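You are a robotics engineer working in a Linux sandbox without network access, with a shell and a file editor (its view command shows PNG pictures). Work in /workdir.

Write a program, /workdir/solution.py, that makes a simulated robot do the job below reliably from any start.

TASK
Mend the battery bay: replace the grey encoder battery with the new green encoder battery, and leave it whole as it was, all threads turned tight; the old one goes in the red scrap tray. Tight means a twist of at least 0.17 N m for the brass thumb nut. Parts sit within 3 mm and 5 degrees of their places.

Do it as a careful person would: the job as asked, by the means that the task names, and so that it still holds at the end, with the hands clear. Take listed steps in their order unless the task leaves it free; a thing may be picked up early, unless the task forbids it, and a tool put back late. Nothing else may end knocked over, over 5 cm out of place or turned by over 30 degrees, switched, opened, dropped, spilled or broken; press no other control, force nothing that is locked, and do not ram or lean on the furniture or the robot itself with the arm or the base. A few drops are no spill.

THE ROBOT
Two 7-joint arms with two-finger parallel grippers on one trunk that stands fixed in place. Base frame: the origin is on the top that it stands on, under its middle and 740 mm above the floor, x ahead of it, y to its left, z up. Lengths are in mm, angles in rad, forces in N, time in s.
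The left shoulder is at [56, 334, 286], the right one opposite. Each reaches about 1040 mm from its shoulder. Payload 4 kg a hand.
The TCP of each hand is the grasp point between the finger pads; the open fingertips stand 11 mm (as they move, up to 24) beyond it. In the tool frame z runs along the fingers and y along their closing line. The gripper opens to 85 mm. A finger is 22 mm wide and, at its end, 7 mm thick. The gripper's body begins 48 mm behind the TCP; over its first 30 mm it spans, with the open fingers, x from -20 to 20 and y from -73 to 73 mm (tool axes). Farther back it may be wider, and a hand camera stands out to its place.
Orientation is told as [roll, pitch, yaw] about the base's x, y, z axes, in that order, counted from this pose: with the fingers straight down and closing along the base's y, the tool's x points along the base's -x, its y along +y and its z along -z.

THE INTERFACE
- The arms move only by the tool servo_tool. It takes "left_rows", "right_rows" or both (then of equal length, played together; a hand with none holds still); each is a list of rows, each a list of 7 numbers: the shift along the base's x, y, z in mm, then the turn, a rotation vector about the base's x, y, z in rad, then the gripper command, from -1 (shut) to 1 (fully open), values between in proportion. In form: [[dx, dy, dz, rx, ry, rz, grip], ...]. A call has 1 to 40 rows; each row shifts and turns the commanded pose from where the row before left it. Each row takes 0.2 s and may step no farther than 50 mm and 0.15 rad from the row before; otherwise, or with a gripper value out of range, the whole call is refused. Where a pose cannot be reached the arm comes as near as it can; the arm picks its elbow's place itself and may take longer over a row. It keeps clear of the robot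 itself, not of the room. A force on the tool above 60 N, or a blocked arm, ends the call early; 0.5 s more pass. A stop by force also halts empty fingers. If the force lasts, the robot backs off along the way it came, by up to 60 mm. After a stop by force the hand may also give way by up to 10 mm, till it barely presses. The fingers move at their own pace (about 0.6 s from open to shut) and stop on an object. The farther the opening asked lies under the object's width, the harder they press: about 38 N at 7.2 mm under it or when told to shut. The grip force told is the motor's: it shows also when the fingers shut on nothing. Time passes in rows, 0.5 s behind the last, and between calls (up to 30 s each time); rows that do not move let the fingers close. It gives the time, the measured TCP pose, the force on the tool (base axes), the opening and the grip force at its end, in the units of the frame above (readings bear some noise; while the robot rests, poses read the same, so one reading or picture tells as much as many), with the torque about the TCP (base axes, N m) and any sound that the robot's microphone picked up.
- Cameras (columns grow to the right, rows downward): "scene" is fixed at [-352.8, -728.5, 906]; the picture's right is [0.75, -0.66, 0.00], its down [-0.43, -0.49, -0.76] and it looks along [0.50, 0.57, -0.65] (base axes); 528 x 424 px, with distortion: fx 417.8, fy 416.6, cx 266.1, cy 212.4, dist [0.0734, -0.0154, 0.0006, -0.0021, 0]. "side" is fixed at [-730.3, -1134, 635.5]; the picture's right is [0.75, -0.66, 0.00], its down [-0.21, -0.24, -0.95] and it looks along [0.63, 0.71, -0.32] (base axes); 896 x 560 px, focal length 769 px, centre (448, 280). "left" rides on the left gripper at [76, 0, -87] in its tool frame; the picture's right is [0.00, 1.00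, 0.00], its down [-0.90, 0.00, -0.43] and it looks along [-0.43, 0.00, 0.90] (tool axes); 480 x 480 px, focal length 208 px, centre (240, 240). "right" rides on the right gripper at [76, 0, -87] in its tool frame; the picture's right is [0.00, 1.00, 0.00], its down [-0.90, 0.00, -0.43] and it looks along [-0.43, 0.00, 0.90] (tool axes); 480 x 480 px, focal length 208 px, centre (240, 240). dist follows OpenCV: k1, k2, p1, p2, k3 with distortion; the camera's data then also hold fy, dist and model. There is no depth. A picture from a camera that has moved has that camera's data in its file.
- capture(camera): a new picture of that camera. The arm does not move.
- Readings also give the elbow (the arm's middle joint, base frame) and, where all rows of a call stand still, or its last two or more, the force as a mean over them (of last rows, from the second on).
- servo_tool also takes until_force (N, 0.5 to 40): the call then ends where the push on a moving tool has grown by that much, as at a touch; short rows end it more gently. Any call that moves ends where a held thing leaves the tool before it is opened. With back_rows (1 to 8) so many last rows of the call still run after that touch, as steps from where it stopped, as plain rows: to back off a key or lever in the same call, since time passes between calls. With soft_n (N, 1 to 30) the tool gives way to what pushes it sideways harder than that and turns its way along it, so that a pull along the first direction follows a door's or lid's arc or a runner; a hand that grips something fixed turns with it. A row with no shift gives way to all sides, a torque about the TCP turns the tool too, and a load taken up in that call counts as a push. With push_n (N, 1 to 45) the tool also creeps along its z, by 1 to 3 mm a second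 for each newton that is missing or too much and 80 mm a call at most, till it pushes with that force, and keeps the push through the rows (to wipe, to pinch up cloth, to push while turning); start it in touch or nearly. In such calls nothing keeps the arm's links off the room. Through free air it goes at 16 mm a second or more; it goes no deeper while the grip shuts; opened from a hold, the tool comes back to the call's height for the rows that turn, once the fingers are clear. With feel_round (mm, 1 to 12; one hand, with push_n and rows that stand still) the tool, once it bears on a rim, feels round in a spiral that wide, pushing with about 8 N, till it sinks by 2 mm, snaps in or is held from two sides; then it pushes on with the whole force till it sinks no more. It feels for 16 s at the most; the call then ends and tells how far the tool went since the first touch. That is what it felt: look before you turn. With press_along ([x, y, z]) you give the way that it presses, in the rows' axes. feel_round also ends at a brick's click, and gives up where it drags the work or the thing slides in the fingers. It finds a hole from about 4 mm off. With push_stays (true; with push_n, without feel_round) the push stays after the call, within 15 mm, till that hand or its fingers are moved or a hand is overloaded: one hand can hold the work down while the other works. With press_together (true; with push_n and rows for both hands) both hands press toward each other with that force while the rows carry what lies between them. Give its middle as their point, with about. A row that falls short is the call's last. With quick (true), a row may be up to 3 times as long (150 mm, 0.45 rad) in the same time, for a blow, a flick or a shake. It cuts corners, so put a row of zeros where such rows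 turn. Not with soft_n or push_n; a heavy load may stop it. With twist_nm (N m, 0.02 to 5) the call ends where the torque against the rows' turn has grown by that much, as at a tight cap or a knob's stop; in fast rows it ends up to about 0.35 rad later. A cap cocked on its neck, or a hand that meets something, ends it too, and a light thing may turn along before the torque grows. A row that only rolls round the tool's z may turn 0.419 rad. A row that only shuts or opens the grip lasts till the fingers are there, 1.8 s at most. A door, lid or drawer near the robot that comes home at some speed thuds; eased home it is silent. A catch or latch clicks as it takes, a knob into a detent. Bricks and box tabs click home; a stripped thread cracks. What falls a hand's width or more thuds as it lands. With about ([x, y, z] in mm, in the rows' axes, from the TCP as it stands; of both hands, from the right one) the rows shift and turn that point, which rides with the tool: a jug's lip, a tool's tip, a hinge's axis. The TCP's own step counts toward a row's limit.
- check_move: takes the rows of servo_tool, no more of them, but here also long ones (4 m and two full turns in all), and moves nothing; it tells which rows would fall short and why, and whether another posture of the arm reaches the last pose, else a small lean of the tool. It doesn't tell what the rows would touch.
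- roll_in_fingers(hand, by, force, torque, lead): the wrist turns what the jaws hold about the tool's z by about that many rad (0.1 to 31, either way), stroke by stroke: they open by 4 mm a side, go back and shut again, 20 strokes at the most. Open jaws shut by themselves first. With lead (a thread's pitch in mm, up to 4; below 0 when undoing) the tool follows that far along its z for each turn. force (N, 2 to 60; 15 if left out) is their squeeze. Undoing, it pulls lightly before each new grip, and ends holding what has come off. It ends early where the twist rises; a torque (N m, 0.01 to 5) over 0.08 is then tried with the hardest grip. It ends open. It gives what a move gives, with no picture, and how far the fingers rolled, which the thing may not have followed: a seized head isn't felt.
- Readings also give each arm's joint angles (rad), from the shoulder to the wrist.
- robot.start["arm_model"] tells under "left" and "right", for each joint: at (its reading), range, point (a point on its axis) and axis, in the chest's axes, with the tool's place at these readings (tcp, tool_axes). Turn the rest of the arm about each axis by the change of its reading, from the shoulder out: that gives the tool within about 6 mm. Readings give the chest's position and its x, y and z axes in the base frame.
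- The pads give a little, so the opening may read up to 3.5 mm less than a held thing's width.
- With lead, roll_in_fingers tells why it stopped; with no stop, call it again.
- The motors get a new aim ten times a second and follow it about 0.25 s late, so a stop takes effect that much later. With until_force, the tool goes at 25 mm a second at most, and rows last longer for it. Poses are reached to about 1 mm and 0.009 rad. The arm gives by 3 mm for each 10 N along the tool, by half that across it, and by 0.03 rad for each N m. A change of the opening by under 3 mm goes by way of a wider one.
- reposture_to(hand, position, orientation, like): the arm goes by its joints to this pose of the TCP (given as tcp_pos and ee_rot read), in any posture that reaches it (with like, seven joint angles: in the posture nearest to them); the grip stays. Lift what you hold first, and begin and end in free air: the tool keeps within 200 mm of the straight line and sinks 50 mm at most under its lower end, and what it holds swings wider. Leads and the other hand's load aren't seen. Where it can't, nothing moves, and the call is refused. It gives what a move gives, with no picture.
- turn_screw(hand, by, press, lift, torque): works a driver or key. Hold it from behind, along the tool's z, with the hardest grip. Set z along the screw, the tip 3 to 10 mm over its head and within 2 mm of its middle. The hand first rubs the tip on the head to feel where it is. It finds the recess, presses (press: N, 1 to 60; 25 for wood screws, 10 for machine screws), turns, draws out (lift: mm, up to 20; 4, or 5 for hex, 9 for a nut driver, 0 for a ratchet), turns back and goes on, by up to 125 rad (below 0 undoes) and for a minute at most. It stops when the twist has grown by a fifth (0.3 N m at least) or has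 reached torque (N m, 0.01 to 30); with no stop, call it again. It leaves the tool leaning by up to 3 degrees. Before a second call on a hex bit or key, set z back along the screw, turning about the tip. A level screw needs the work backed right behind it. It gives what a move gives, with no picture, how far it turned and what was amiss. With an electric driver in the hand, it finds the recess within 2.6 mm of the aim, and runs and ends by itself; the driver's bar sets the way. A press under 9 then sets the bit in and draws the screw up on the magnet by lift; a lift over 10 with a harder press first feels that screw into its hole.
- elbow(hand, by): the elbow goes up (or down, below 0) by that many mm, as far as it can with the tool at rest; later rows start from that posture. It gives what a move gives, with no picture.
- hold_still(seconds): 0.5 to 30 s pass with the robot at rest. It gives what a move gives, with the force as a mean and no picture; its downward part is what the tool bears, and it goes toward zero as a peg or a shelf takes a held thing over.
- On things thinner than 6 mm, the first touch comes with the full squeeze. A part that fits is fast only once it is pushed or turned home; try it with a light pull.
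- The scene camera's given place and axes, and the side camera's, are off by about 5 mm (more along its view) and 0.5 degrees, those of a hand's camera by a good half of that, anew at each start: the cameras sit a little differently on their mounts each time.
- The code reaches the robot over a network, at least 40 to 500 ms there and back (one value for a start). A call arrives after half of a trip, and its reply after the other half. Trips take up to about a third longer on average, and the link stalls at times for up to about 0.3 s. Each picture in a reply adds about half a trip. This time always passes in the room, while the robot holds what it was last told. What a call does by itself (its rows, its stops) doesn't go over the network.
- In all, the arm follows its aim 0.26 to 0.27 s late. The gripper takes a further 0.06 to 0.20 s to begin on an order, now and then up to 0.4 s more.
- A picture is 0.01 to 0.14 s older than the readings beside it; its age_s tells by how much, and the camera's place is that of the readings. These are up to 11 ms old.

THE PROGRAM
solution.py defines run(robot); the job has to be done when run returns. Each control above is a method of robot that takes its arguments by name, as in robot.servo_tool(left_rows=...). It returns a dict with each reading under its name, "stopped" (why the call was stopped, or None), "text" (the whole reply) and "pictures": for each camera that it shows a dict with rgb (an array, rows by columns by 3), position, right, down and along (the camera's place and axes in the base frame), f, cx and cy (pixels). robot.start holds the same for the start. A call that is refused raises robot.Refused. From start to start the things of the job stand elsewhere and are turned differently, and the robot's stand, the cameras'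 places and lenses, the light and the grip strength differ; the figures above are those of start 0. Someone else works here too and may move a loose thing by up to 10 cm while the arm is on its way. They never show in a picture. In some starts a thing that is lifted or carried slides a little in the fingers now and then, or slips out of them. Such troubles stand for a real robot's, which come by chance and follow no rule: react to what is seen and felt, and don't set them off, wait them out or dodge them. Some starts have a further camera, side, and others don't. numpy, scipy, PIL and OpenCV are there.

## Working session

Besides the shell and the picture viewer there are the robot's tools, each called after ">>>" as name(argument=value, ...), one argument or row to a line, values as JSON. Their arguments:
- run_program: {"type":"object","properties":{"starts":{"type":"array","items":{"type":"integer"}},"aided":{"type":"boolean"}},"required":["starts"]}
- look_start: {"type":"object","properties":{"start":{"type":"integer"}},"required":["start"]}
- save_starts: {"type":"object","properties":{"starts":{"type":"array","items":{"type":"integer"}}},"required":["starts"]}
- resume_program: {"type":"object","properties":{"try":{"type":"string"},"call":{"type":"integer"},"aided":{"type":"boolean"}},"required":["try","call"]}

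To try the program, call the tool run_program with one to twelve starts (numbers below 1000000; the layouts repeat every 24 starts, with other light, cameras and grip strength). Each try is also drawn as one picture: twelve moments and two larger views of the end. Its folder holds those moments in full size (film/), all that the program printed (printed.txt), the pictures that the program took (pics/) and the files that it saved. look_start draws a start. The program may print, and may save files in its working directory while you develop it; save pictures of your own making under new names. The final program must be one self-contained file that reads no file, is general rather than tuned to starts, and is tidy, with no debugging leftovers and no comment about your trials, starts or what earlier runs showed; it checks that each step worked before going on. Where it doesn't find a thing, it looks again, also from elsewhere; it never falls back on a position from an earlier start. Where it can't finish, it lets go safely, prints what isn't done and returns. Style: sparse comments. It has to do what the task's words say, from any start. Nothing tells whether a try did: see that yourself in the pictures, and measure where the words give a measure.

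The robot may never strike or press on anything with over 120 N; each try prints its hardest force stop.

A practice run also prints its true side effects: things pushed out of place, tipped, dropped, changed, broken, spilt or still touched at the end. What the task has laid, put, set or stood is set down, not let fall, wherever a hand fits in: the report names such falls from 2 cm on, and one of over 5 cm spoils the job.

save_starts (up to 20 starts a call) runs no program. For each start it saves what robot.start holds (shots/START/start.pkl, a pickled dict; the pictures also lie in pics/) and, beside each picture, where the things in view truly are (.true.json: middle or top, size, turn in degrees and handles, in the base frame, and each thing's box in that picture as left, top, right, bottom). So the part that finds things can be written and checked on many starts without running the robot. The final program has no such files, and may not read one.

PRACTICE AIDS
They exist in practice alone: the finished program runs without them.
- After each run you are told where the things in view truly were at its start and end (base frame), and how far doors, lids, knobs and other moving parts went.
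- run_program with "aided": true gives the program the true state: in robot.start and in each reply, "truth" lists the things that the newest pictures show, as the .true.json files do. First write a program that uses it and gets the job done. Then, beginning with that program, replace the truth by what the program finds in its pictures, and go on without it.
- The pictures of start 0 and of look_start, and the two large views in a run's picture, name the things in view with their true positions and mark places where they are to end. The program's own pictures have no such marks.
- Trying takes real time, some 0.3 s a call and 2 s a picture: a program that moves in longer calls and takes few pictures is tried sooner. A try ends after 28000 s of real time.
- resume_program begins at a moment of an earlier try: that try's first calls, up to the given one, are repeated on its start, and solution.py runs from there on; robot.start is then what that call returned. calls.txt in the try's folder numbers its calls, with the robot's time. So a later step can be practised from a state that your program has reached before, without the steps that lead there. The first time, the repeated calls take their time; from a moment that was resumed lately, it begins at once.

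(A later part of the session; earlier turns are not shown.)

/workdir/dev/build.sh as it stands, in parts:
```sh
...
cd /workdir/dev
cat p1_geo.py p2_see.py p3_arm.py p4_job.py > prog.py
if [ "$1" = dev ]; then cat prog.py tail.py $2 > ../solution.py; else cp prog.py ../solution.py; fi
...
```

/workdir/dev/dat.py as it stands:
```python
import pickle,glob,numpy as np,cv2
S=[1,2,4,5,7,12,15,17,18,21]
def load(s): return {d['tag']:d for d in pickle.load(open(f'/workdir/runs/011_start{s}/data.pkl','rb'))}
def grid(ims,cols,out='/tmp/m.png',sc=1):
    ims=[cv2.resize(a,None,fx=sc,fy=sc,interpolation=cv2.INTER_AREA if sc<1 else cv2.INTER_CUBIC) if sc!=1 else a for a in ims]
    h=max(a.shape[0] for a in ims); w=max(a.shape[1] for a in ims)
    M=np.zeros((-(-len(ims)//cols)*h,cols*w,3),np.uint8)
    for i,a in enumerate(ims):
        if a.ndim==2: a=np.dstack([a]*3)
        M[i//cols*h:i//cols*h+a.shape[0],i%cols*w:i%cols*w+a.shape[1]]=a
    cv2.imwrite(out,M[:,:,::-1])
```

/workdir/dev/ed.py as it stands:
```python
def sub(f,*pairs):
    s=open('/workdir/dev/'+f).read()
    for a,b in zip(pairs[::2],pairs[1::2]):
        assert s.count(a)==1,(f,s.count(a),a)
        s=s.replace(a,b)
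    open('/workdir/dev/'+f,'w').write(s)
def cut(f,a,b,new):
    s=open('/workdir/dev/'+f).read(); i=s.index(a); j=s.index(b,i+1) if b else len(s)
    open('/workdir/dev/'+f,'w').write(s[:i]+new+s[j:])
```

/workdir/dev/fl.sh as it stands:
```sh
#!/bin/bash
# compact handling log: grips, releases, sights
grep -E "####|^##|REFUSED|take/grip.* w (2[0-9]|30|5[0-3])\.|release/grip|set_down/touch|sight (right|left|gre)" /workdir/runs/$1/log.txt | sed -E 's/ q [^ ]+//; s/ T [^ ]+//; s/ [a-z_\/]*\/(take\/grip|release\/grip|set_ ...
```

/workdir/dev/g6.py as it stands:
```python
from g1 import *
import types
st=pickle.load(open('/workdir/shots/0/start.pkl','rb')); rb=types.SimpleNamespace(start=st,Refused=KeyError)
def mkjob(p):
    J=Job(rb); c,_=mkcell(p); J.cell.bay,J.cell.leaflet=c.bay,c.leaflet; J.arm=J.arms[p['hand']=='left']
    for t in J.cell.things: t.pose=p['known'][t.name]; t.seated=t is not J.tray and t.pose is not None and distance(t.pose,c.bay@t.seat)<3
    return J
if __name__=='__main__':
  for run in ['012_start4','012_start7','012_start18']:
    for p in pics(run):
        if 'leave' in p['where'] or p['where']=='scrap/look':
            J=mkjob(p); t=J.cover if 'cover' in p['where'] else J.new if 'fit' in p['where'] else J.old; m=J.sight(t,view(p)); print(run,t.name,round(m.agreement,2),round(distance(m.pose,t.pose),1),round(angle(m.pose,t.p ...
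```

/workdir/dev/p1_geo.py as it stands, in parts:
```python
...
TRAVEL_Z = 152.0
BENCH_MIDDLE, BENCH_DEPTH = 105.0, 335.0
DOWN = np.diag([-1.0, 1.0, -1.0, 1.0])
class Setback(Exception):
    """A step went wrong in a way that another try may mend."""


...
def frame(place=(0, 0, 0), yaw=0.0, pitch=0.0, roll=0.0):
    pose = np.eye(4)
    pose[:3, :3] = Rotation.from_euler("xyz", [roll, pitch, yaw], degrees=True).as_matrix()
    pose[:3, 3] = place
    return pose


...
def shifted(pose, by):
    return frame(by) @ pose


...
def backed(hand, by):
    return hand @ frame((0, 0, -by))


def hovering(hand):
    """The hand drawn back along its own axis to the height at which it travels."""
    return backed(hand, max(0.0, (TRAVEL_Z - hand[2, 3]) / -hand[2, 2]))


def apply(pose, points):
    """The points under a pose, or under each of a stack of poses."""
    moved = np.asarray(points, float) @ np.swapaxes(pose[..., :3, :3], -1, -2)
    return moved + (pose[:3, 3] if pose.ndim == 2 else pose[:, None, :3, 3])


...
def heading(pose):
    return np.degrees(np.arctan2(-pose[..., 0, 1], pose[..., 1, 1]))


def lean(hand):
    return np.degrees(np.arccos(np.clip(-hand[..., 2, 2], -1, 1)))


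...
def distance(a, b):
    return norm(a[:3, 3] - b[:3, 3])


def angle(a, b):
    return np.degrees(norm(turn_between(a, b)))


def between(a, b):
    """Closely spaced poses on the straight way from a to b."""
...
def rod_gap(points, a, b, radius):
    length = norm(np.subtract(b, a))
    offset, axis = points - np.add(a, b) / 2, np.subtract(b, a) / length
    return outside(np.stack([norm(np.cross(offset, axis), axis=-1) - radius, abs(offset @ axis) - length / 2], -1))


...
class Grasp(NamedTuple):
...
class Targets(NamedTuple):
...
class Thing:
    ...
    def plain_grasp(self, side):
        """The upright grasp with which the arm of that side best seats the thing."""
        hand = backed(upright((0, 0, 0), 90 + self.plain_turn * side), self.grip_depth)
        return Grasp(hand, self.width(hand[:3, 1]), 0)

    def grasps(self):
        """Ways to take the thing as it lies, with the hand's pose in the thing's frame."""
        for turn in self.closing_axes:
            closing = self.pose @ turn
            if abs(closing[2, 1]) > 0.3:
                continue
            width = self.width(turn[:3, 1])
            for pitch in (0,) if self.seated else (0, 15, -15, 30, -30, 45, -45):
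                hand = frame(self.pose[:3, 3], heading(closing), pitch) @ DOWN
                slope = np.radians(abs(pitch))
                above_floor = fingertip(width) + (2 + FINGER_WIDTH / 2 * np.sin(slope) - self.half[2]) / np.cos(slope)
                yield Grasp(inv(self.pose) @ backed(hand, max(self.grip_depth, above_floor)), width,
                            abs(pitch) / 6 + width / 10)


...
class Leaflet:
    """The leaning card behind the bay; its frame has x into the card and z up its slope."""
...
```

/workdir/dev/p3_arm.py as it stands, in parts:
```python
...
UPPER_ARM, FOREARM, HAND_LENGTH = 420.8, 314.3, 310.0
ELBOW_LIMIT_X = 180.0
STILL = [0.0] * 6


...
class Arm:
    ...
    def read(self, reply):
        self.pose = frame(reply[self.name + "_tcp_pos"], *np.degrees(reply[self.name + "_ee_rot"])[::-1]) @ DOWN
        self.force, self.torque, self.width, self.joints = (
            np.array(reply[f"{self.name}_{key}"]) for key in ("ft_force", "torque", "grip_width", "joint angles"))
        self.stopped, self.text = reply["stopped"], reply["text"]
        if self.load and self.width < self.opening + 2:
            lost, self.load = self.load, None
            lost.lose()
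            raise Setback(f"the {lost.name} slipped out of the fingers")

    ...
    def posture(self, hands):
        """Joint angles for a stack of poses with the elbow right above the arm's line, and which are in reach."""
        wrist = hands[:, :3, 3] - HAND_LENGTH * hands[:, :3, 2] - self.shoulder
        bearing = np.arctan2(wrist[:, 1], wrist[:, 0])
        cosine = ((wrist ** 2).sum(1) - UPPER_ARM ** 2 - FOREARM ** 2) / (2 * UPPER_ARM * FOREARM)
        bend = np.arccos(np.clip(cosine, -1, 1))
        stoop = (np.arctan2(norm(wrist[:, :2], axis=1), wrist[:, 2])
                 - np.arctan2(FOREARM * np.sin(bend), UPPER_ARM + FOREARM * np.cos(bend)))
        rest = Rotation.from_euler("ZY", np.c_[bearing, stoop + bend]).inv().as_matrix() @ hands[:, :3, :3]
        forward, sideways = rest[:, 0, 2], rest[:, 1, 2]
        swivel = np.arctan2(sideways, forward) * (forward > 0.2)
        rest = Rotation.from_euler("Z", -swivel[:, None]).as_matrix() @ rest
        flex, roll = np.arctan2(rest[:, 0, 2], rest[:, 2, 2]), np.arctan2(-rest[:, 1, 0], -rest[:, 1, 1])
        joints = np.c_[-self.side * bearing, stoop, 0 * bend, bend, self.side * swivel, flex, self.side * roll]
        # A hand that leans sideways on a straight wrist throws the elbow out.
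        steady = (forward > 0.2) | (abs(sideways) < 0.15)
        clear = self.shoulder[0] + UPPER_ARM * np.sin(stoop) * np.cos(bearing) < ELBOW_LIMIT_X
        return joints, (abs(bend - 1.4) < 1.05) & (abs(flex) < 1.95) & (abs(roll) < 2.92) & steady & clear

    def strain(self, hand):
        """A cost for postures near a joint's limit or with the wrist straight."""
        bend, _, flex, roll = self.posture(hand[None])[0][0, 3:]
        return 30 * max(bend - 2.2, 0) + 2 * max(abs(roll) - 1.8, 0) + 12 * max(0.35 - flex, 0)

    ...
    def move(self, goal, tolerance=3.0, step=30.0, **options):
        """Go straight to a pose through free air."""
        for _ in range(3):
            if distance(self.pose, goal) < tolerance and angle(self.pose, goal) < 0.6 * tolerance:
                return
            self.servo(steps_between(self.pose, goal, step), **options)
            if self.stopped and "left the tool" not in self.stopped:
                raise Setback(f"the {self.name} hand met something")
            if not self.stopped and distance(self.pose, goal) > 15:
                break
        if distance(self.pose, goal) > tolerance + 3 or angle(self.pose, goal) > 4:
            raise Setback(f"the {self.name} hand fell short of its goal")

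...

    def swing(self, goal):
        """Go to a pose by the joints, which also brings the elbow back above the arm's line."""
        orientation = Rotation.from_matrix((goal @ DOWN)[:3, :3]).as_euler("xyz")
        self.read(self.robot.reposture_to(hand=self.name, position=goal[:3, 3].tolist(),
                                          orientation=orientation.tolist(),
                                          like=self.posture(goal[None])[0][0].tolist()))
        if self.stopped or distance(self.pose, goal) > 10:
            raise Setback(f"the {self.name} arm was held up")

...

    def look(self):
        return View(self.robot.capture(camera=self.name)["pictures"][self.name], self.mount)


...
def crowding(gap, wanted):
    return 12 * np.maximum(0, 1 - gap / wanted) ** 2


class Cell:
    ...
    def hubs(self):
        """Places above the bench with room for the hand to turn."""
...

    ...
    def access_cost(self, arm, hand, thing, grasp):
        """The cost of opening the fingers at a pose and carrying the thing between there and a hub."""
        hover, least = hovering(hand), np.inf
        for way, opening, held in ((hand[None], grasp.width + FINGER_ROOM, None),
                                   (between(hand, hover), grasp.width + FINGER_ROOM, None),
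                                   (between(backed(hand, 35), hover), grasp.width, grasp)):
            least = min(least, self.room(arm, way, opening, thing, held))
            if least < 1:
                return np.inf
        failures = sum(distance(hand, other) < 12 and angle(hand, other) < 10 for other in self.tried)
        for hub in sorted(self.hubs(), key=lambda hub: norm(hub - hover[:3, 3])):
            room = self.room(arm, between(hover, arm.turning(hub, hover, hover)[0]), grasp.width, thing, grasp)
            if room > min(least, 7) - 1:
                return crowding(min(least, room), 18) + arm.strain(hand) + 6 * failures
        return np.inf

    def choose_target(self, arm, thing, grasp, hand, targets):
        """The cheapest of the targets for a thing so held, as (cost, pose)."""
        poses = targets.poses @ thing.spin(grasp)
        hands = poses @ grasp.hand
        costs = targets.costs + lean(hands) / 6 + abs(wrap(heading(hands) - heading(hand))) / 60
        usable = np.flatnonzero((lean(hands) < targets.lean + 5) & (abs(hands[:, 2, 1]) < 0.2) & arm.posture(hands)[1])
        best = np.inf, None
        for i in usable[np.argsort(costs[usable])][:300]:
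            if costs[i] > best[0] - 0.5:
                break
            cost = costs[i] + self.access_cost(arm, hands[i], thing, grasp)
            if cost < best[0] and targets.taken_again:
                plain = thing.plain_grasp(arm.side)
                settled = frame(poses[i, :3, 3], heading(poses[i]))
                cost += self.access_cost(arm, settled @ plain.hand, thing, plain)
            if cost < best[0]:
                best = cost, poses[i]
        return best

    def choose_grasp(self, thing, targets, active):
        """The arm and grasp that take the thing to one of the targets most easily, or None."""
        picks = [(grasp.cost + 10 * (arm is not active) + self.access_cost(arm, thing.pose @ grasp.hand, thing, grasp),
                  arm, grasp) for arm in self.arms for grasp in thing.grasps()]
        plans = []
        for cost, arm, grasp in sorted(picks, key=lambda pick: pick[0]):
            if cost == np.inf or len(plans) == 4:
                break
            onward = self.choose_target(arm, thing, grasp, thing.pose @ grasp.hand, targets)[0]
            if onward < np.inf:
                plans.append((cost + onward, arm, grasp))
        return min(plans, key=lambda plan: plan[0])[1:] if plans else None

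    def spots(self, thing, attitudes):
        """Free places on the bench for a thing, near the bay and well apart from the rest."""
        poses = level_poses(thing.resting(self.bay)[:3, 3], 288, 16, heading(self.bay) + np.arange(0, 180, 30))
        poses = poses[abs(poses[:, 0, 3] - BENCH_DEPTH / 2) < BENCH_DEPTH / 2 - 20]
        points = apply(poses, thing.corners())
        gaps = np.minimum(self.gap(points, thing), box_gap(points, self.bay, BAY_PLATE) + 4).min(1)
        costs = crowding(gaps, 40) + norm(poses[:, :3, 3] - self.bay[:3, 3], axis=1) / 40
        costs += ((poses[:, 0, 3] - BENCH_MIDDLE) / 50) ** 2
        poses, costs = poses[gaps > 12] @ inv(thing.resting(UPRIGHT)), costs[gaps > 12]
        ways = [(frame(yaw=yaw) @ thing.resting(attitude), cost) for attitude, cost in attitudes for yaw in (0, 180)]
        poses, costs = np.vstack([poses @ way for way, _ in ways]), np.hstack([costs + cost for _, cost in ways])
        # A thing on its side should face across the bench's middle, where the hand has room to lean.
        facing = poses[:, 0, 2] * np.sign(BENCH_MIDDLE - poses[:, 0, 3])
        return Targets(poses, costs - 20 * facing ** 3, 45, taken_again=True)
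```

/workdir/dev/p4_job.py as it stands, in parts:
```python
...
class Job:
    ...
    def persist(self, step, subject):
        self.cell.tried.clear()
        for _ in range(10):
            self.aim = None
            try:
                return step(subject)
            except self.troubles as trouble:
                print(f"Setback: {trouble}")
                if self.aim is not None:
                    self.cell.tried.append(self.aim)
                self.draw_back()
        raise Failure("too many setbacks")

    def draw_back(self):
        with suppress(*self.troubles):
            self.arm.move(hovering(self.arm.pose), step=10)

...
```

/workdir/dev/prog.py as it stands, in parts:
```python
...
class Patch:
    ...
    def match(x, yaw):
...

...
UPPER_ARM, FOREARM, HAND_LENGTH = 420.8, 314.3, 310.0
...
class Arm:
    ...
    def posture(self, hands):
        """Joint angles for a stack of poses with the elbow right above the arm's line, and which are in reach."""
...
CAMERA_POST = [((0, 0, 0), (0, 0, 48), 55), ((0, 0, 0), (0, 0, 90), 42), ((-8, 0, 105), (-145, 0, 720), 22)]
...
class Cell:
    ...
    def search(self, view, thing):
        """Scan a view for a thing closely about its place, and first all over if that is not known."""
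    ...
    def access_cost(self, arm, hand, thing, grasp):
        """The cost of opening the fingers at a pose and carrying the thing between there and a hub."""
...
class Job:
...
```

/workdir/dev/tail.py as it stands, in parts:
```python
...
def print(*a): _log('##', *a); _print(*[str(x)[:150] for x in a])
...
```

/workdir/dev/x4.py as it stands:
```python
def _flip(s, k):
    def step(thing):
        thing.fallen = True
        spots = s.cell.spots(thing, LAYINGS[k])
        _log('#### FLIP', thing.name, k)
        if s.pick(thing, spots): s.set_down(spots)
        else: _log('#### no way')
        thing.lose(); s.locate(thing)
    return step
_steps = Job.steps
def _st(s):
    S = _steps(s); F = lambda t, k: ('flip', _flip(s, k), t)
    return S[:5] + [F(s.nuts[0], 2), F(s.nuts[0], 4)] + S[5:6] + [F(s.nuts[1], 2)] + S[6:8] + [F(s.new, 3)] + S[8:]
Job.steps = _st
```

```bash
cd /workdir/dev; cat > e1.py <<'EOF'
from g6 import *
import re
J=Job(rb); R=[]
def links(arm,h):
    j=arm.posture(h[None])[0][0]; b=-arm.side*j[0]
    e=arm.shoulder+UPPER_ARM*np.array([np.sin(j[1])*np.cos(b),np.sin(j[1])*np.sin(b),np.cos(j[1])]); w=backed(h,HAND_LENGTH)[:3,3]
    return np.vstack([np.linspace(arm.shoulder,e,20),np.linspace(e,w,20)])
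for f in glob.glob('/workdir/runs/01[45678]*/log.txt'):
    last=None
    for l in open(f):
        m=re.search(r"REFUSED it found no way.*?(\{.*\})",l)
        if m:
            k=eval(m.group(1)); a=J.arms[k['hand']=='left']; h=frame(k['position'],*np.degrees(k['orientation'])[::-1])@DOWN; R.append((rod_gap(links(a,h),*CAMERA_POST[2]).min(),1,last))
        m=re.match(r"\d+ t\d+ ([LR]) (\S+) p (\S+) r (\S+) q (\S+)",l)
        if m:
            if m.group(2).endswith('swing'):
                a=J.arms[m.group(1)=='L']; h=frame(eval(m.group(3)),*eval(m.group(4))[::-1])@DOWN; R.append((rod_gap(links(a,h),*CAMERA_POST[2]).min(),0,last))
            last=eval(m.group(5))[0]
R.sort(key=lambda r:r[0]); print([(int(g),'X' if x else 'ok',q) for g,x,q in R if g<100 or x])
EOF
python3 e1.py; grep -A14 "^268 " ../runs/018_start4/log.txt | sed -E 's/ T [^ ]+//; s/ [a-z_\/]*\/([a-z_]+\/[a-z_]+\/[a-z_]+) / \1 /; s/ +/ /g' | cut -c1-110;  grep -B16 "^264 " ../runs/018_start4/log.txt | sed -E 's/ T [^ ]+//; s/ [a-z_\/]*\/([a-z_]+\/[a-z_]+\/[a-z_]+) / \1 /; s/ +/ /g' | cut -c1-110
```

```text
[(-18, 'X', -0.7), (-16, 'X', -0.9), (-15, 'X', -0.9), (-15, 'X', -0.7), (-15, 'X', -1.1), (-14, 'X', -0.7), (-14, 'X', -0.7), (-13, 'X', -0.8), (-13, 'X', -1.2), (-13, 'X', -0.6), (-13, 'X', -1.2), (-13, 'X', -0.7), (-13, 'X', -0.6), (-13, 'X', -1.1), (-12, 'X', -1.2), (-12, 'X', -0.6), (-12, 'X', -0.8), (-12, 'X', -1.2), (-12, 'X', -1.2), (-11, 'X', -0.6), (-11, 'X', -0.9), (-11, 'X', -0.8), (-11, 'X', -0.9), (-11, 'X', -1.1), (-11, 'X', -0.7), (-11, 'X', -1.1), (-10, 'X', -1.2), (-10, 'X', -1.1), (-9, 'X', -0.7), (-9, 'X', -0.7), (-9, 'X', -0.5), (-8, 'X', -0.9), (-8, 'X', -0.9), (-8, 'X', -0.9), (-8, 'X', -0.9), (-8, 'X', -0.5), (-8, 'X', -0.6), (-7, 'X', -0.9), (-7, 'X', -0.9), (-7, 'X', -0.9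), (-7, 'X', -0.9), (-7, 'X', -0.9), (-7, 'X', -1.1), (-7, 'X', -0.6), (-6, 'X', -0.8), (-6, 'X', -0.6), (-4, 'X', -0.8), (-4, 'X', -0.5), (-4, 'X', -0.8), (-3, 'X', -0.5), (-3, 'X', -0.8), (-3, 'X', -0.8), (-2, 'X', -0.5), (-1, 'X', -0.6), (0, 'X', -1.2), (0, 'X', -0.5), (2, 'X', -0.6), (3, 'X', -0.8), (4, 'X', -0.9), (7, 'X', -0.6), (7, 'X', -1.0), (8, 'X', -0.4), (9, 'X', -0.5), (10, 'X', -0.4), (10, 'X', -0.9), (10, 'X', -1.0), (11, 'X', -1.1), (11, 'X', -0.6), (12, 'X', -1.1), (12, 'X', -1.0), (12, 'X', -1.0), (13, 'X', -1.0), (13, 'X', -1.1), (13, 'X', -1.1), (13, 'X', -1.1), (13, 'X', -1.1), (13, 'X', -0.6), (13, 'X', -1.1), (13, 'X', -1.2), (13, 'X', -1.1), (13, 'X', -1.1), (14, 'X', -1.3), (14, 'X', -0.4), (14, 'X', -0.4), (14, 'X', -1.2), (14, 'X', -1.3), (14, 'X', -0.4), (14, 'X', -1.3), (14, 'X', -1.2), (14, 'X', -0.4), (14, 'X', -1.2), (14, 'X', -0.4), (14, 'X', -0.4), (15, 'X', -0.4), (15, 'X', -1.1), (15, 'X', -0.4), (15, 'X', -1.1), (15, 'X', -0.4), (15, 'X', -0.3), (15, 'X', -0.4), (15, 'X', -1.2), (16, 'X', -0.4), (16, 'X', -1.1), (16, 'X', -1.1), (16, 'X', -1.3), (16, 'X', -0.4), (17, 'X', -1.1), (17, 'X', -1.1), (17, 'X', -0.3), (18, 'X', -1.1), (19, 'X', -1.0), (19, 'X', -0.3), (19, 'X', -1.0), (20, 'X', -0.9), (20, 'X', -0.3), (21, 'X', -0.3), (22, 'X', -1.0), (23, 'X', -0.5), (24, 'X', -0.3), (24, 'X', -1.2), (24, 'X', -0.6), (25, 'X', -0.9), (25, 'X', -0.9), (25, 'X', -0.6), (26, 'X', -1.2), (27, 'X', -0.5), (27, 'X', -1.0), (27, 'X', -0.3), (28, 'X', -0.7), (29, 'X', -0.5), (29, 'X', -1.0), (29, 'X', -0.3), (30, 'X', -0.3), (30, 'X', -1.0), (31, 'X', -0.3), (31, 'X', -1.0), (32, 'X', -1.1), (32, 'X', -1.0), (32, 'X', -1.0), (32, 'X', -1.0), (32, 'X', -1.0), (32, 'X', -1.0), (32, 'X', -1.1), (32, 'X', -1.1), (34, 'X', -0.9), (35, 'X', -0.9), (36,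 'X', -0.7), (37, 'X', -1.2), (41, 'ok', -1.3), (42, 'ok', -0.1), (42, 'ok', -0.0), (42, 'ok', -0.0), (42, 'ok', -1.3), (42, 'ok', -1.4), (42, 'ok', -0.1), (42, 'ok', -1.4), (42, 'ok', -0.1), (43, 'ok', -1.3), (43, 'ok', -1.3), (43, 'ok', -0.0), (43, 'ok', -1.4), (44, 'ok', -1.4), (44, 'ok', -1.3), (44, 'ok', -0.0), (44, 'X', -0.5), (45, 'ok', -0.1), (45, 'ok', -1.1), (46, 'X', -0.7), (48, 'ok', -0.8), (50, 'ok', -1.3), (51, 'ok', -0.0), (54, 'ok', -0.5), (56, 'ok', -1.0), (58, 'ok', -1.1), (59, 'ok', -0.9), (61, 'X', -1.1), (62, 'ok', -0.9), (62, 'ok', -1.0), (63, 'ok', -0.1), (63, 'ok', -1.0), (63, 'ok', -0.6), (63, 'ok', -1.2), (64, 'ok', -0.7), (64, 'ok', -0.7), (64, 'ok', -0.7), (64, 'ok', -0.2), (69, 'ok', -0.1), (70, 'ok', -0.6), (74, 'ok', -0.0), (75, 'ok', -0.8), (79, 'ok', -0.0), (82, 'ok', -0.0), (83, 'ok', -0.0), (95, 'ok', -0.2), (97, 'ok', -0.0), (98, 'ok', -0.1), (98, 'ok', -0.0), (111, 'X', -1.3)]
268 t554 L travel/glide/move p 88.9,-24.1,161.6 r -0.8,-2.5,-3.7 q -1.4,0.9,1.1,0.8 e285 F 0.0,-0.2,-0.6 w 24.
## Setback: the left hand met something
#### FLIP left thumb nut 2
269 t559 L travel/glide/swing p 88.8,-24.4,161.5 r 0.0,-0.2,-4.0 q -0.1,0.0,0.8,1.7 e79 F -0.4,0.6,0.1 w 24.9 
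270 t569 L carry/travel/swing p 89.0,-23.9,162.1 r 0.1,0.0,179.9 q -0.0,0.0,0.8,-1.5 e77 F 0.1,-0.5,-0.6 w 24.
271 t570 L travel/glide/move p 74.4,-57.2,159.3 r -0.2,8.2,179.9 q 0.0,0.2,0.9,-1.7 e49 F 0.0,0.1,-0.9 w 24.9 
272 t571 L travel/glide/move p 54.5,-99.0,159.8 r 0.3,18.3,179.7 q 0.1,0.3,1.0,-2.0 e8 F -0.2,0.0,-0.6 w 24.9 
273 t574 L travel/glide/move p 38.5,-142.1,153.9 r 0.1,29.1,-179.8 q -0.4,0.7,1.3,-2.4 e33 F -0.3,-0.4,-0.4 w 
274 travel/glide/swing REFUSED it found no way there; nothing moved {'hand': 'left', 'position': [36.159160273
275 t576 L travel/glide/move p 21.0,-173.4,154.1 r 0.1,37.1,-180.0 q -0.6,0.9,1.5,-2.5 e26 F 0.3,-0.6,-0.7 w 2
276 travel/glide/swing REFUSED it found no way there; nothing moved {'hand': 'left', 'position': [21.748022166
277 t578 L travel/glide/move p 6.8,-207.9,150.6 r -0.4,45.1,179.4 q -0.7,1.1,1.8,-2.5 e8 F -0.4,0.0,-1.2 w 24.
278 travel/glide/swing REFUSED it found no way there; nothing moved {'hand': 'left', 'position': [7.3368840598
279 step/set_down/look PIC cov[115,0,87]y-90.0t0 gre[88,-133,13]y97.0t0 bra[25,-208,132]y-90.0t90 bra[166,-158
 sight green battery 0.98 [ 89.7 -132. 12.5] 97.6 up [0. 0. 1.] 0.0s
249 t533 L pick/take/move p 87.0,-206.5,54.3 r -0.1,-45.4,0.0 q -0.6,1.2,1.6,0.5 e57 F 0.5,0.5,0.8 w 36.8 
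250 take/confirm/look PIC cov[115,0,87]y-90.0t0 gre[88,-133,13]y97.0t0 bra[131,-207,8]y93.0t0 bra[166,-158,12]
 sight left thumb nut 0.85 [ 130.7 -207.1 8. ] -0.0 up [0. 0. 1.] 1.0s
251 t535 L take/descend/move p 94.7,-207.8,43.5 r 0.3,-45.0,-0.3 q -0.6,1.3,1.5,0.5 e63 F -0.8,0.1,0.6 w 36.8 
252 t538 L take/descend/touch p 111.8,-206.2,26.8 r 0.3,-45.0,-0.4 q -0.6,1.3,1.5,0.5 e76 F 0.0,-0.1,-0.4 w 36
253 t539 L take/descend/move p 112.4,-207.0,26.5 r -0.8,-45.0,0.9 q -0.6,1.3,1.5,0.5 e76 F -0.4,-0.3,-0.1 w 36
254 t540 L take/descend/move p 111.5,-207.9,27.9 r 0.2,-45.0,-0.4 q -0.6,1.3,1.5,0.5 e76 F -0.7,0.3,-0.1 w 36.
255 t540 L take/descend/move p 112.5,-206.7,26.4 r 0.3,-45.0,-0.4 q -0.6,1.3,1.5,0.5 e77 F -0.7,0.0,-0.4 w 36.
256 t542 L pick/take/grip p 112.4,-206.5,26.3 r 0.3,-45.0,-0.4 q -0.6,1.3,1.5,0.5 e77 F -0.5,0.6,0.7 w 24.9 
257 t544 L take/lift/move p -13.7,-207.8,153.0 r 0.3,-45.0,-0.4 q -0.8,1.2,1.8,0.6 e5 F 0.1,-0.4,-0.4 w 24.9 
258 t546 L travel/glide/move p 11.0,-168.3,152.7 r 0.3,-36.7,-0.2 q -0.9,1.1,1.7,0.5 e67 F 1.2,0.2,0.1 w 24.9 
259 travel/glide/swing REFUSED it found no way there; nothing moved {'hand': 'left', 'position': [10.816924539
260 t547 L travel/glide/move p 39.4,-117.8,151.3 r -0.4,-25.6,-0.1 q -1.0,1.0,1.5,0.5 e145 F -0.5,0.3,-0.6 w 2
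261 travel/glide/swing REFUSED it found no way there; nothing moved {'hand': 'left', 'position': [41.463080213
262 t548 L travel/glide/move p 66.5,-77.6,152.4 r 0.3,-17.2,0.0 q -1.1,1.0,1.3,0.6 e203 F 0.1,0.2,-0.2 w 24.9 
263 travel/glide/swing REFUSED it found no way there; nothing moved {'hand': 'left', 'position': [65.980004753
264 t550 L travel/glide/move p 91.4,-40.6,152.6 r -0.1,-8.4,-0.4 q -1.3,0.9,1.2,0.7 e258 F 1.1,0.3,-0.3 w 24.9
```

```bash
cd /workdir/dev
python3 - <<'EOF'
from ed import *
cut('p1_geo.py','def hovering(','def apply(','''def hovering(hand):
    """The hand drawn back and up to the height at which it travels."""
    return shifted(hand, max(0.0, TRAVEL_Z - hand[2, 3]) * np.r_[-0.7 * hand[:2, 2], 1])


''')
sub('p3_arm.py','''        clear = self.shoulder[0] + UPPER_ARM * np.sin(stoop) * np.cos(bearing) < ELBOW_LIMIT_X
''','''        elbow = UPPER_ARM * np.c_[np.sin(stoop) * np.cos(bearing), np.sin(stoop) * np.sin(bearing), np.cos(stoop)]
        forearm = self.shoulder + np.linspace(elbow, wrist, 12)
        clear = (forearm[0, :, 0] < ELBOW_LIMIT_X) & (rod_gap(forearm, *CAMERA_POST[-1]).min(0) > 27)
''','''        self.force, self.torque, self.width, self.joints = (
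            np.array(reply[f"{self.name}_{key}"]) for key in ("ft_force", "torque", "grip_width", "joint angles"))
''','''        self.elbow, self.torque, self.width, self.joints = (
            np.array(reply[f"{self.name}_{key}"]) for key in ("elbow", "torque", "grip_width", "joint angles"))
''')
cut('p3_arm.py','    def swing(','    def look(','''    def swing(self, goal, share=1.0):
        """Go to a pose by the joints, bringing the elbow that share of the way back above the arm's line."""
        orientation = Rotation.from_matrix((goal @ DOWN)[:3, :3]).as_euler("xyz")
        like = self.joints + share * (self.posture(goal[None])[0][0] - self.joints)
        self.read(self.robot.reposture_to(hand=self.name, position=goal[:3, 3].tolist(),
                                          orientation=orientation.tolist(), like=like.tolist()))
        if self.stopped or distance(self.pose, goal) > 10:
            raise Setback(f"the {self.name} arm was held up")

    def tuck(self):
        """Bring a strayed elbow back as far as there is a way for it."""
        for share in (1.0, 0.5, 0.25):
            with suppress(self.robot.Refused):
                if abs(self.joints[2]) > 0.25:
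                    self.swing(self.pose, share)
        if self.elbow[0] > ELBOW_LIMIT_X + 20 and abs(self.joints[2]) > 0.5:
            raise Setback(f"the {self.name} elbow is too near the wall")

    def glide(self, goal, tolerance=3.0):
        """Go straight to a pose, leaning in stages so that the elbow cannot stray far."""
        for stage in np.array_split(between(self.pose, goal)[1:], 1 + int(abs(lean(goal) - lean(self.pose)) / 10)):
            self.tuck()
            self.move(stage[-1], tolerance)
        self.tuck()

''')
EOF
grep -n "\.force" p*.py; ./build.sh dev x4.py; export OMP_NUM_THREADS=1; (timeout 500 python3 t10.py 1 16; timeout 200 python3 t10.py 2 16) > /tmp/a.txt & (timeout 400 python3 t9.py 1 24; python3 t6.py >/tmp/c.txt) > /tmp/b.txt; wait; for f in a b; do cat /tmp/$f.txt | sed -E 's/\([-0-9]+,[-0-9]+ h[-0-9]+ (l[0-9]+)\)/_\1/g' | cut -c1-200 | grep -v SEAT; grep -c SEAT /tmp/$f.txt; done; grep -o "^[0-9]* \|green:[^ ]* [^ ]* [^ ]*" /tmp/c.txt | tr '\n' ' '
```

```text
prog.py:706:        self.force, self.torque, self.width, self.joints = (
1461 prog.py
115 U [  46. -233.    0.] l_l30>2_l45 l_l0>2_l0 l_l0>2_l0 l_l0>2_l0 l_l0>2_l0 8s
115 U [116.  -2.  50.] l_l0>4_l0 l_l0>4_l0 l_l0>4_l0 l_l0>4_l0 l_l0>4_l0 23s
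115 U [ 121. -153.    0.] l_l0>4_l0 l_l0>4_l0 l_l0>4_l0 l_l0>4_l0 l_l0>4_l0 37s
115 U [157. -95.   0.] l_l15>4_l15 l_l0>4_l0 l_l0>4_l0 l_l0>4_l0 l_l0>4_l0 26s
28
115 U [  39. -129.    0.] l_l0>4_l0 l_l0>4_l0 l_l0>4_l0 l_l0>4_l0 l_l0>4_l0 11s
165 S [165.  14.  50.] l_l0>2_l0 l_l0>2_l0 l_l0>2_l0 l_l0>2_l0 l_l0>2_l0 10s
165 U [  76. -210.    0.] l_l15>4_l15 l_l0>4_l0 l_l0>4_l0 l_l0>4_l0 l_l0>4_l0 13s
165 E [  49. -133.    0.] l_l0>3_l0 l_l0>3_l0 l_l0>3_l0 l_l0>3_l0 l_l0>3_l0 12s
20
1  green:NONE green:l(8,-233 h85 green:l(195,-176 h90 l0)>h-0 2  green:l(51,-114 h47 l0)>h-180 4  green:l(88,-133 h-173 l0)>h-0 5  green:NONE green:l(51,-219 h96 green:l(117,-208 h-0 l0)>h-180 7  green:NONE green:l(42,-238 h96 green:l(195,-240 h150 l0)>h0 12  green:l(168,-117 h99 l0)>h-0 15  green:NONE green:l(75,-95 h20 green:l(37,-112 h60 l0)>h90 17  green:l(122,-191 h-26 l0)>h0 18  green:l(109,-195 h-37 l0)>h90 21  green:r(189,-48 h1 l0)>h-0 
```

```bash
cd /workdir/dev; cat > t11.py <<'EOF'
from t6 import *
for bx in (115,165):
  for L in (45,30):
    J=Job(rb); C=J.cell; C.bay=frame((bx,0,0),-90); C.leaflet=Leaflet(bx+90,0,0); t=J.nuts[0]; t.seated=False
    print('bay',bx,'lean',L,'(wrist direction: 0=+x 3=+y 6=-x 9=-y; capitals/right arm after |)')
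    for x in range(220,-21,-40):
        row=[]
        for y in (-110,-150,-190,-230,-270):
            s=''
            for arm in J.arms[::-1]:
                for k in range(12):
                    for yaw,p in ((k*30,L),(k*30+180,-L)):
                        h=backed(frame((x,y,12),yaw,p)@DOWN,24); g=Grasp(inv(frame((x,y,12)))@h,24,0)
                        if C.access_cost(arm,h,t,g)<99: s+='0123456789ab'[k]; break
                s+='|'
            row.append(s[:-1].ljust(15))
        print(str(x).rjust(4),*row)
EOF
python3 t11.py
```

```text
bay 115 lean 45 (wrist direction: 0=+x 3=+y 6=-x 9=-y; capitals/right arm after |)
 220 |               |               |               |               |              
 180 7|              |               |               |4              |              
 140 7|              |               |               |               |3             
 100 |               |               |               3|              3|3            
  60 |               |               |               3|              3|3            
  20 |               |               |               |               |              
 -20 b|              |7              |               |2              |26            
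bay 115 lean 30 (wrist direction: 0=+x 3=+y 6=-x 9=-y; capitals/right arm after |)
 220 |               |               |               |               |              
 180 7|              6|              6|              5|              |              
 140 7|              36|3            356|4           35|3            3|             
 100 7a|             37a|2           36|2            35|23           |              
  60 7b|             0137b|          013|            13|             |              
  20 08b|            018b|1          01|2            13|3            |              
 -20 08b|            08|1            01|2            1|              3|             
bay 165 lean 45 (wrist direction: 0=+x 3=+y 6=-x 9=-y; capitals/right arm after |)
 220 |               6|              6|              |               |4             
 180 7|              |               |               |4              |3             
 140 7|              |               |               |               |3             
 100 |               |6              |               3|3             3|3            
  60 |               |               |6              3|              3|3            
  20 |               |               |6              |26             |              
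 -20 b|7             |               |               |26             |26            
bay 165 lean 30 (wrist direction: 0=+x 3=+y 6=-x 9=-y; capitals/right arm after |)
 220 7|              6|4             6|              5|              5|             
 180 79|             6|34            6|4             5|3             3|             
 140 7a|             36a|3           356|4           35|3            3|             
 100 7a|             37a|            36|3            35|23           |              
  60 07b|            0137b|2         013|2           13|             |              
  20 08b|            018b|16         01|2            13|3            |              
 -20 08b|            08|1            01|26           1|              3|             
```

```bash
cd /workdir/dev; python3 - <<'EOF'
from ed import *
sub('p1_geo.py','''    """A step went wrong in a way that another try may mend."""
''','''    """A step went wrong in a way that another try may mend; the penalty counts against the pose aimed at."""
    penalty = 6


class OutOfReach(Setback):
    penalty = 50
''','''    def grasps(self):
        """Ways to take the thing as it lies, with the hand's pose in the thing's frame."""
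        for turn in self.closing_axes:
            closing = self.pose @ turn
''','''    def grasps(self, pose, pitches=(0, 15, -15, 30, -30, 45, -45)):
        """Ways to take the thing at a pose, with the hand's pose in the thing's frame."""
        for turn in self.closing_axes:
            closing = pose @ turn
''','(0,) if self.seated else (0, 15, -15, 30, -30, 45, -45):','(0,) if self.seated else pitches:','hand = frame(self.pose[:3, 3], heading(closing)','hand = frame(pose[:3, 3], heading(closing)',
'''                yield Grasp(inv(self.pose) @ backed(hand, max(self.grip_depth, above_floor)), width,
                            abs(pitch) / 6 + width / 10)
''','''                hand = backed(hand, max(self.grip_depth, above_floor))
                yield Grasp(inv(pose) @ hand, width, abs(pitch) / 6 + width / 10)
''')
sub('p3_arm.py','(rod_gap(forearm, *CAMERA_POST[-1]).min(0) > 27)','(rod_gap(forearm, *BEHIND_MAST).min(0) > 0)',
'ELBOW_LIMIT_X = 180.0\n','ELBOW_LIMIT_X = 180.0\nBEHIND_MAST = ((-158, 0, 105), (-295, 0, 720), 130)\n',
'''        failures = sum(distance(hand, other) < 12 and angle(hand, other) < 10 for other in self.tried)
        for hub in sorted(self.hubs(), key=lambda hub: norm(hub - hover[:3, 3])):
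''','''        penalty = sum(cost for other, cost in self.tried if distance(hand, other) < 20 and angle(hand, other) < 10)
        for hub in sorted(self.hubs(), key=lambda hub: norm(hub - hover[:3, 3])):
''','''            if room > min(least, 7) - 1:
                return crowding(min(least, room), 18) + arm.strain(hand) + 6 * failures
        return np.inf
''','''            if room > min(least, 7) - 1 and penalty < 2 * OutOfReach.penalty:
                return crowding(min(least, room), 18) + arm.strain(hand) + penalty
        return np.inf

    def retake_cost(self, arm, thing, pose):
        """The cost of taking a thing up again where it was laid, by a grasp that helps to right it if need be."""
        tilt = lean(pose @ DOWN)
        if tilt < 45:
            pose, grasps = frame(pose[:3, 3], heading(pose)), [thing.plain_grasp(arm.side)]
        else:
            grasps = [grasp for grasp in thing.grasps(pose, (30, -30)) if lean(grasp.hand) < tilt - 25]
        return min([np.inf] + [self.access_cost(arm, pose @ grasp.hand, thing, grasp) for grasp in grasps[:2]])
''','''                plain = thing.plain_grasp(arm.side)
                settled = frame(poses[i, :3, 3], heading(poses[i]))
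                cost += self.access_cost(arm, settled @ plain.hand, thing, plain)
''','''                cost += self.retake_cost(arm, thing, poses[i])
''','for grasp in thing.grasps()]','for grasp in thing.grasps(thing.pose)]',
'''        poses, costs = np.vstack([poses @ way for way, _ in ways]), np.hstack([costs + cost for _, cost in ways])
        # A thing on its side should face across the bench's middle, where the hand has room to lean.
        facing = poses[:, 0, 2] * np.sign(BENCH_MIDDLE - poses[:, 0, 3])
        return Targets(poses, costs - 20 * facing ** 3, 45, taken_again=True)
''','''        return Targets(np.vstack([poses @ way for way, _ in ways]), np.hstack([costs + cost for _, cost in ways]), 45,
                       taken_again=True)
''')
sub('p4_job.py','''                    self.cell.tried.append(self.aim)
                self.draw_back()''','''                    self.cell.tried.append((self.aim, getattr(trouble, "penalty", Setback.penalty)))
                self.draw_back()''','''            self.cell.tried.append(self.aim)
        raise''','''            self.cell.tried.append((self.aim, Setback.penalty))
        raise''')
sub('p3_arm.py','raise Setback(f"the {self.name} hand fell short','raise OutOfReach(f"the {self.name} hand fell short')
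EOF
./build.sh dev x4.py; export OMP_NUM_THREADS=1; (timeout 280 python3 t10.py 1 16; timeout 280 python3 t10.py 2 16) > /tmp/a.txt & (timeout 500 python3 t9.py 1 24) > /tmp/b.txt; wait; for f in a b; do cat /tmp/$f.txt | sed -E 's/\([-0-9]+,[-0-9]+ h[-0-9]+ (l[0-9]+)\)/_\1/g' | cut -c1-200 | grep -v "SEAT .s"; grep -c SEAT /tmp/$f.txt; done
```

```text
1472 prog.py
165 U [161. -15.  50.] l_l30>2_l45 l_l15>1_l45 SEAT 10s
115 U [  46. -233.    0.] l_l15>4_l15 l_l0>4_l0 l_l0>4_l0 l_l0>4_l0 l_l0>4_l0 36s
115 U [ 161. -235.    0.] l_l0>4_l0 l_l45>2_l30 l_l30>1_l30 SEAT 13s
165 U [165.  24.  50.] l_l45>2_l30 l_l30>1_l30 SEAT 10s
115 U [ 121. -153.    0.] l_l0>4_l0 l_l0>4_l0 l_l0>4_l0 l_l0>4_l0 l_l0>4_l0 43s
115 U [157. -95.   0.] l_l15>4_l15 l_l45>2_l30 l_l30>1_l30 SEAT 12s
30
165 U [160.  -9.  50.] l_l0>4_l0 l_l45>3_l45 l_l15>1_l45 SEAT 10s
165 U [  54. -193.    0.] l_l0>4_l0 l_l0>4_l0 l_l0>4_l0 l_l0>4_l0 l_l0>4_l0 16s
23
```

>>> run_program(
  starts=[4,18],
  aided=true,
)

```text
start 4: the program ran to its end; ended at 1295 s after 636 calls; force stops 0; side effects: none; picture: runs/019_start4/film.png
truly, at the start (base frame, mm): battery cover middle [115.0, 0.0, 87.0], turned -90.0 degrees; green encoder battery middle [88.0, -133.0, 13.0], turned 97.0 degrees; brass thumb nut middle [115.0, 56.0, 90.0], turned -90.0 degrees; brass thumb nut middle [115.0, -56.0, 90.0], turned -90.0 degrees; grey encoder battery middle [115.0, 0.0, 63.0], turned -90.0 degrees; red scrap tray top [37.0, 196.0, 4.0], turned -75.0 degrees; gripper leaflet middle [214.0, -690.0, 133.0], turned -90.0 degrees; carton leaflet middle [234.0, 910.0, 133.0], turned -90.0 degrees; red tape gun middle [-86.0, 644.0, 29.0], turned 10.0 degrees
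truly, at the end (base frame, mm): battery cover middle [115.0, 0.0, 86.0], turned -90.0 degrees; green encoder battery middle [115.0, 0.0, 63.0], turned -90.0 degrees; brass thumb nut middle [115.0, 56.0, 90.0], turned -47.0 degrees; brass thumb nut middle [115.0, -56.0, 90.0], turned 121.0 degrees; grey encoder battery middle [36.0, 199.0, 17.0], turned -47.0 degrees; red scrap tray top [37.0, 196.0, 4.0], turned -75.0 degrees; gripper leaflet middle [214.0, -690.0, 133.0], turned -90.0 degrees; carton leaflet middle [234.0, 910.0, 133.0], turned -90.0 degrees; red tape gun middle [-86.0, 644.0, 29.0], turned 10.0 degrees
Setback: the left thumb nut is not where it was
The battery bay is mended.

start 18: the program ran to its end; ended at 1427 s after 711 calls; force stops 0; side effects: none; picture: runs/019_start18/film.png
truly, at the start (base frame, mm): battery cover middle [165.0, 0.0, 87.0], turned -90.0 degrees; green encoder battery middle [109.0, -195.0, 13.0], turned 143.0 degrees; brass thumb nut middle [165.0, 56.0, 90.0], turned -90.0 degrees; brass thumb nut middle [165.0, -56.0, 90.0], turned -90.0 degrees; grey encoder battery middle [165.0, 0.0, 63.0], turned -90.0 degrees; red scrap tray top [113.0, 171.0, 4.0], turned -101.0 degrees; gripper leaflet middle [264.0, -690.0, 133.0], turned -90.0 degrees; jaw sensor middle [55.0, -540.0, 14.0], turned -90.0 degrees; blue air fitting middle [60.0, -470.0, 13.0], turned -90.0 degrees; spacer bush middle [-15.0, -540.0, 8.0], turned -180.0 degrees; knurled nut middle [-10.0, -470.0, 8.0], turned -90.0 degrees; battery leaflet middle [315.0, -90.0, 128.0], turned -93.0 degrees; sliding jaw middle [-85.0, -543.0, 19.0], turned 90.0 degrees; gripper finger middle [-85.0, -471.0, 26.0], turned 90.0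 degrees; scrap tray middle [113.0, 171.0, 13.0], turned -101.0 degrees
truly, at the end (base frame, mm): battery cover middle [165.0, 1.0, 86.0], turned -91.0 degrees; green encoder battery middle [165.0, 0.0, 63.0], turned -90.0 degrees; brass thumb nut middle [165.0, 56.0, 90.0], turned 177.0 degrees; brass thumb nut middle [165.0, -56.0, 90.0], turned -2.0 degrees; grey encoder battery middle [114.0, 171.0, 17.0], turned -103.0 degrees; red scrap tray top [113.0, 171.0, 4.0], turned -101.0 degrees; gripper leaflet middle [264.0, -690.0, 133.0], turned -90.0 degrees; jaw sensor middle [55.0, -540.0, 14.0], turned -90.0 degrees
Setback: the right thumb nut is not where it was
Setback: the right thumb nut is not where it was
The battery bay is mended.
```

```bash
cd /workdir/dev; cat > fl.py <<'EOF'
import re,sys
for run in sys.argv[1:]:
    L=open(f'/workdir/runs/{run}/log.txt').read().split('\n'); out=[]
    E=[int(m.group(1)) for l in L for m in [re.search(r' e(-?\d+) F',l)] if m]
    for i,l in enumerate(L):
        m=re.match(r"(\d+) t\d+ ([LR]) (\S+) p (\S+) r (\S+) q (\S+)",l)
        f=lambda m:f"{m.group(2)}({','.join(str(round(x)) for x in eval(m.group(4)))} l{round(eval(m.group(5))[1])} h{round(eval(m.group(5))[2])})"
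        if m and m.group(3).endswith('take/grip') and 'lift' in L[i+1]: out.append(f'\n {m.group(1)} take'+f(m))
        elif m and m.group(3).endswith('release/grip'):
            pic=next((x for x in L[i:i+5] if 'PIC' in x),''); s=next((x for x in L[i:i+6] if ' sight' in x),'')
            out.append('put'+f(m)+' '+' '.join(x for x in pic.split()[3:] if not re.search('t(0|None)$',x))+' | '+re.sub(r'\s+',' ',s)[7:])
        elif l.startswith('##'): out.append('\n'+l[:70])
    print('==',run,'max elbow',max(E),'refused',sum('REFUSED' in l for l in L),*out)
EOF
python3 fl.py 019_start4 019_start18 | cut -c1-190
```

```text
== 019_start4 max elbow 194 refused 43 putL(131,-208,28 l0 h180)  | right thumb nut 0.8 [ 129.2 -207.1 8. ] 0.0 up [0. 0. 1.] 0.0s 
#### FLIP right thumb nut 2 
 127 takeL(114,-208,27 l45 h-180) putL(148,-159,29 l-45 h0) bra[166,-156,12]y-89.0t90 | right thumb nut 1.1 [ 164.9 -155.3 12.5] 179.4 up [-1. 0. 0.] 1.2s 
#### FLIP right thumb nut 4 
#### no way putL(131,-207,26 l0 h180) bra[166,-156,12]y-89.0t90 | left thumb nut 0.83 [ 130.2 -205.7 8. ] 0.0 up [0. 0. 1.] 0.0s 
#### FLIP left thumb nut 2 
## Setback: the left thumb nut is not where it was 
#### FLIP left thumb nut 2 
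#### no way 
 286 takeR(115,-1,108 l0 h-90) putR(148,192,31 l0 h-90) bra[166,-156,12]y-89.0t90 | cover 0.96 [146.6 192. 12. ] -89.9 up [0. 0. 1.] 0.4s 
 302 takeR(115,0,85 l0 h0) putR(36,199,39 l0 h44) bra[166,-156,12]y-89.0t90 | grey battery 1.17 [ 35.9 197.7 16.5] -47.0 up [0. 0. 1.] 1.0s 
#### FLIP green battery 3 
#### no way 
 344 takeL(88,-132,34 l0 h7) putL(116,0,84 l0 h180) bra[166,-156,12]y-89.0t90 | green battery 0.99 [115.2 0.8 62.5] -90.5 up [0. 0. 1.] 0.0s 
 373 takeR(148,191,31 l0 h-90) putR(115,-2,108 l0 h-90) bra[166,-156,12]y-89.0t90 | cover 0.68 [114.4 -1.3 89. ] -89.3 up [0. 0. 1.] 0.5s 
 407 takeL(148,-156,31 l45 h-180) putL(99,-137,27 l-45 h30)  | right thumb nut 0.98 [ 118.4 -125.1 8. ] 120.0 up [0. 0. 1.] 0.9s 
 452 takeL(116,-127,27 l0 h90) 
 542 takeL(73,-192,27 l0 h-150) 
## The battery bay is mended.
== 019_start18 max elbow 220 refused 69 putL(150,-145,26 l0 h180)  | right thumb nut 0.87 [ 149.7 -143.5 8. ] 0.0 up [0. 0. 1.] 0.0s 
#### FLIP right thumb nut 2 
 130 takeL(134,-144,27 l45 h180) putL(55,-120,27 l-45 h30) bra[69,-107,12]y-60.0t90 | right thumb nut 1.13 [ 68.2 -107.6 12.5] -149.6 up [-1. 0. 0.] 1.1s 
#### FLIP right thumb nut 4 
#### no way putL(149,-143,26 l0 h180) bra[69,-107,12]y-60.0t90 | left thumb nut 0.87 [ 150.9 -143.1 8. ] 0.0 up [0. 0. 1.] 0.0s 
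#### FLIP left thumb nut 2 
 269 takeL(135,-143,27 l45 h180) putL(136,-136,29 l-45 h30) bra[150,-123,12]y-60.0t90 bra[69,-107,12]y-60.0t90 | left thumb nut 1.1 [ 149. -123.2 12.5] -146.2 up [-1. 0. 0.] 0.9s 
 307 takeL(166,0,108 l0 h89) putL(182,-222,31 l0 h90) bra[150,-123,12]y-60.0t90 bra[69,-107,12]y-60.0t90 | cover 0.8 [ 182.5 -222.6 12. ] -90.3 up [0. 0. 1.] 0.4s 
 330 takeR(165,1,85 l0 h-90) putR(114,172,39 l0 h-102) bra[150,-123,12]y-60.0t90 bra[69,-107,12]y-60.0t90 | grey battery 1.06 [113.5 171.9 16.5] -102.4 up [0. 0. 1.] 1.0s 
#### FLIP green battery 3 
#### no way 
 360 takeL(109,-195,34 l0 h-37) putL(165,0,84 l0 h90) bra[150,-123,12]y-60.0t90 bra[69,-107,12]y-60.0t90 | green battery 0.96 [165.2 -0.4 62.5] -91.3 up [0. 0. 1.] 0.0s 
 382 takeL(182,-223,32 l0 h90) putL(165,0,109 l0 h90) bra[150,-123,12]y-60.0t90 bra[69,-107,12]y-60.0t90 | cover 0.8 [165.6 0.6 89. ] -91.0 up [0. 0. 1.] 0.5s 
 411 takeL(50,-118,32 l-45 h29) putL(67,-138,29 l45 h-150) bra[150,-123,12]y-60.0t90 | right thumb nut 0.98 [ 87.1 -127.7 8. ] 120.0 up [0. 0. 1.] 0.6s 
## Setback: the right thumb nut is not where it was 
## Setback: the right thumb nut is not where it was 
 477 takeL(116,-223,27 l0 h-150) 
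 573 takeL(135,-133,31 l45 h-149) putL(72,-137,25 l-45 h30)  | left thumb nut 0.98 [ 90.6 -125.9 8. ] 120.0 up [0. 0. 1.] 0.9s 
 617 takeL(89,-127,27 l0 h30) 
## The battery bay is mended.
```

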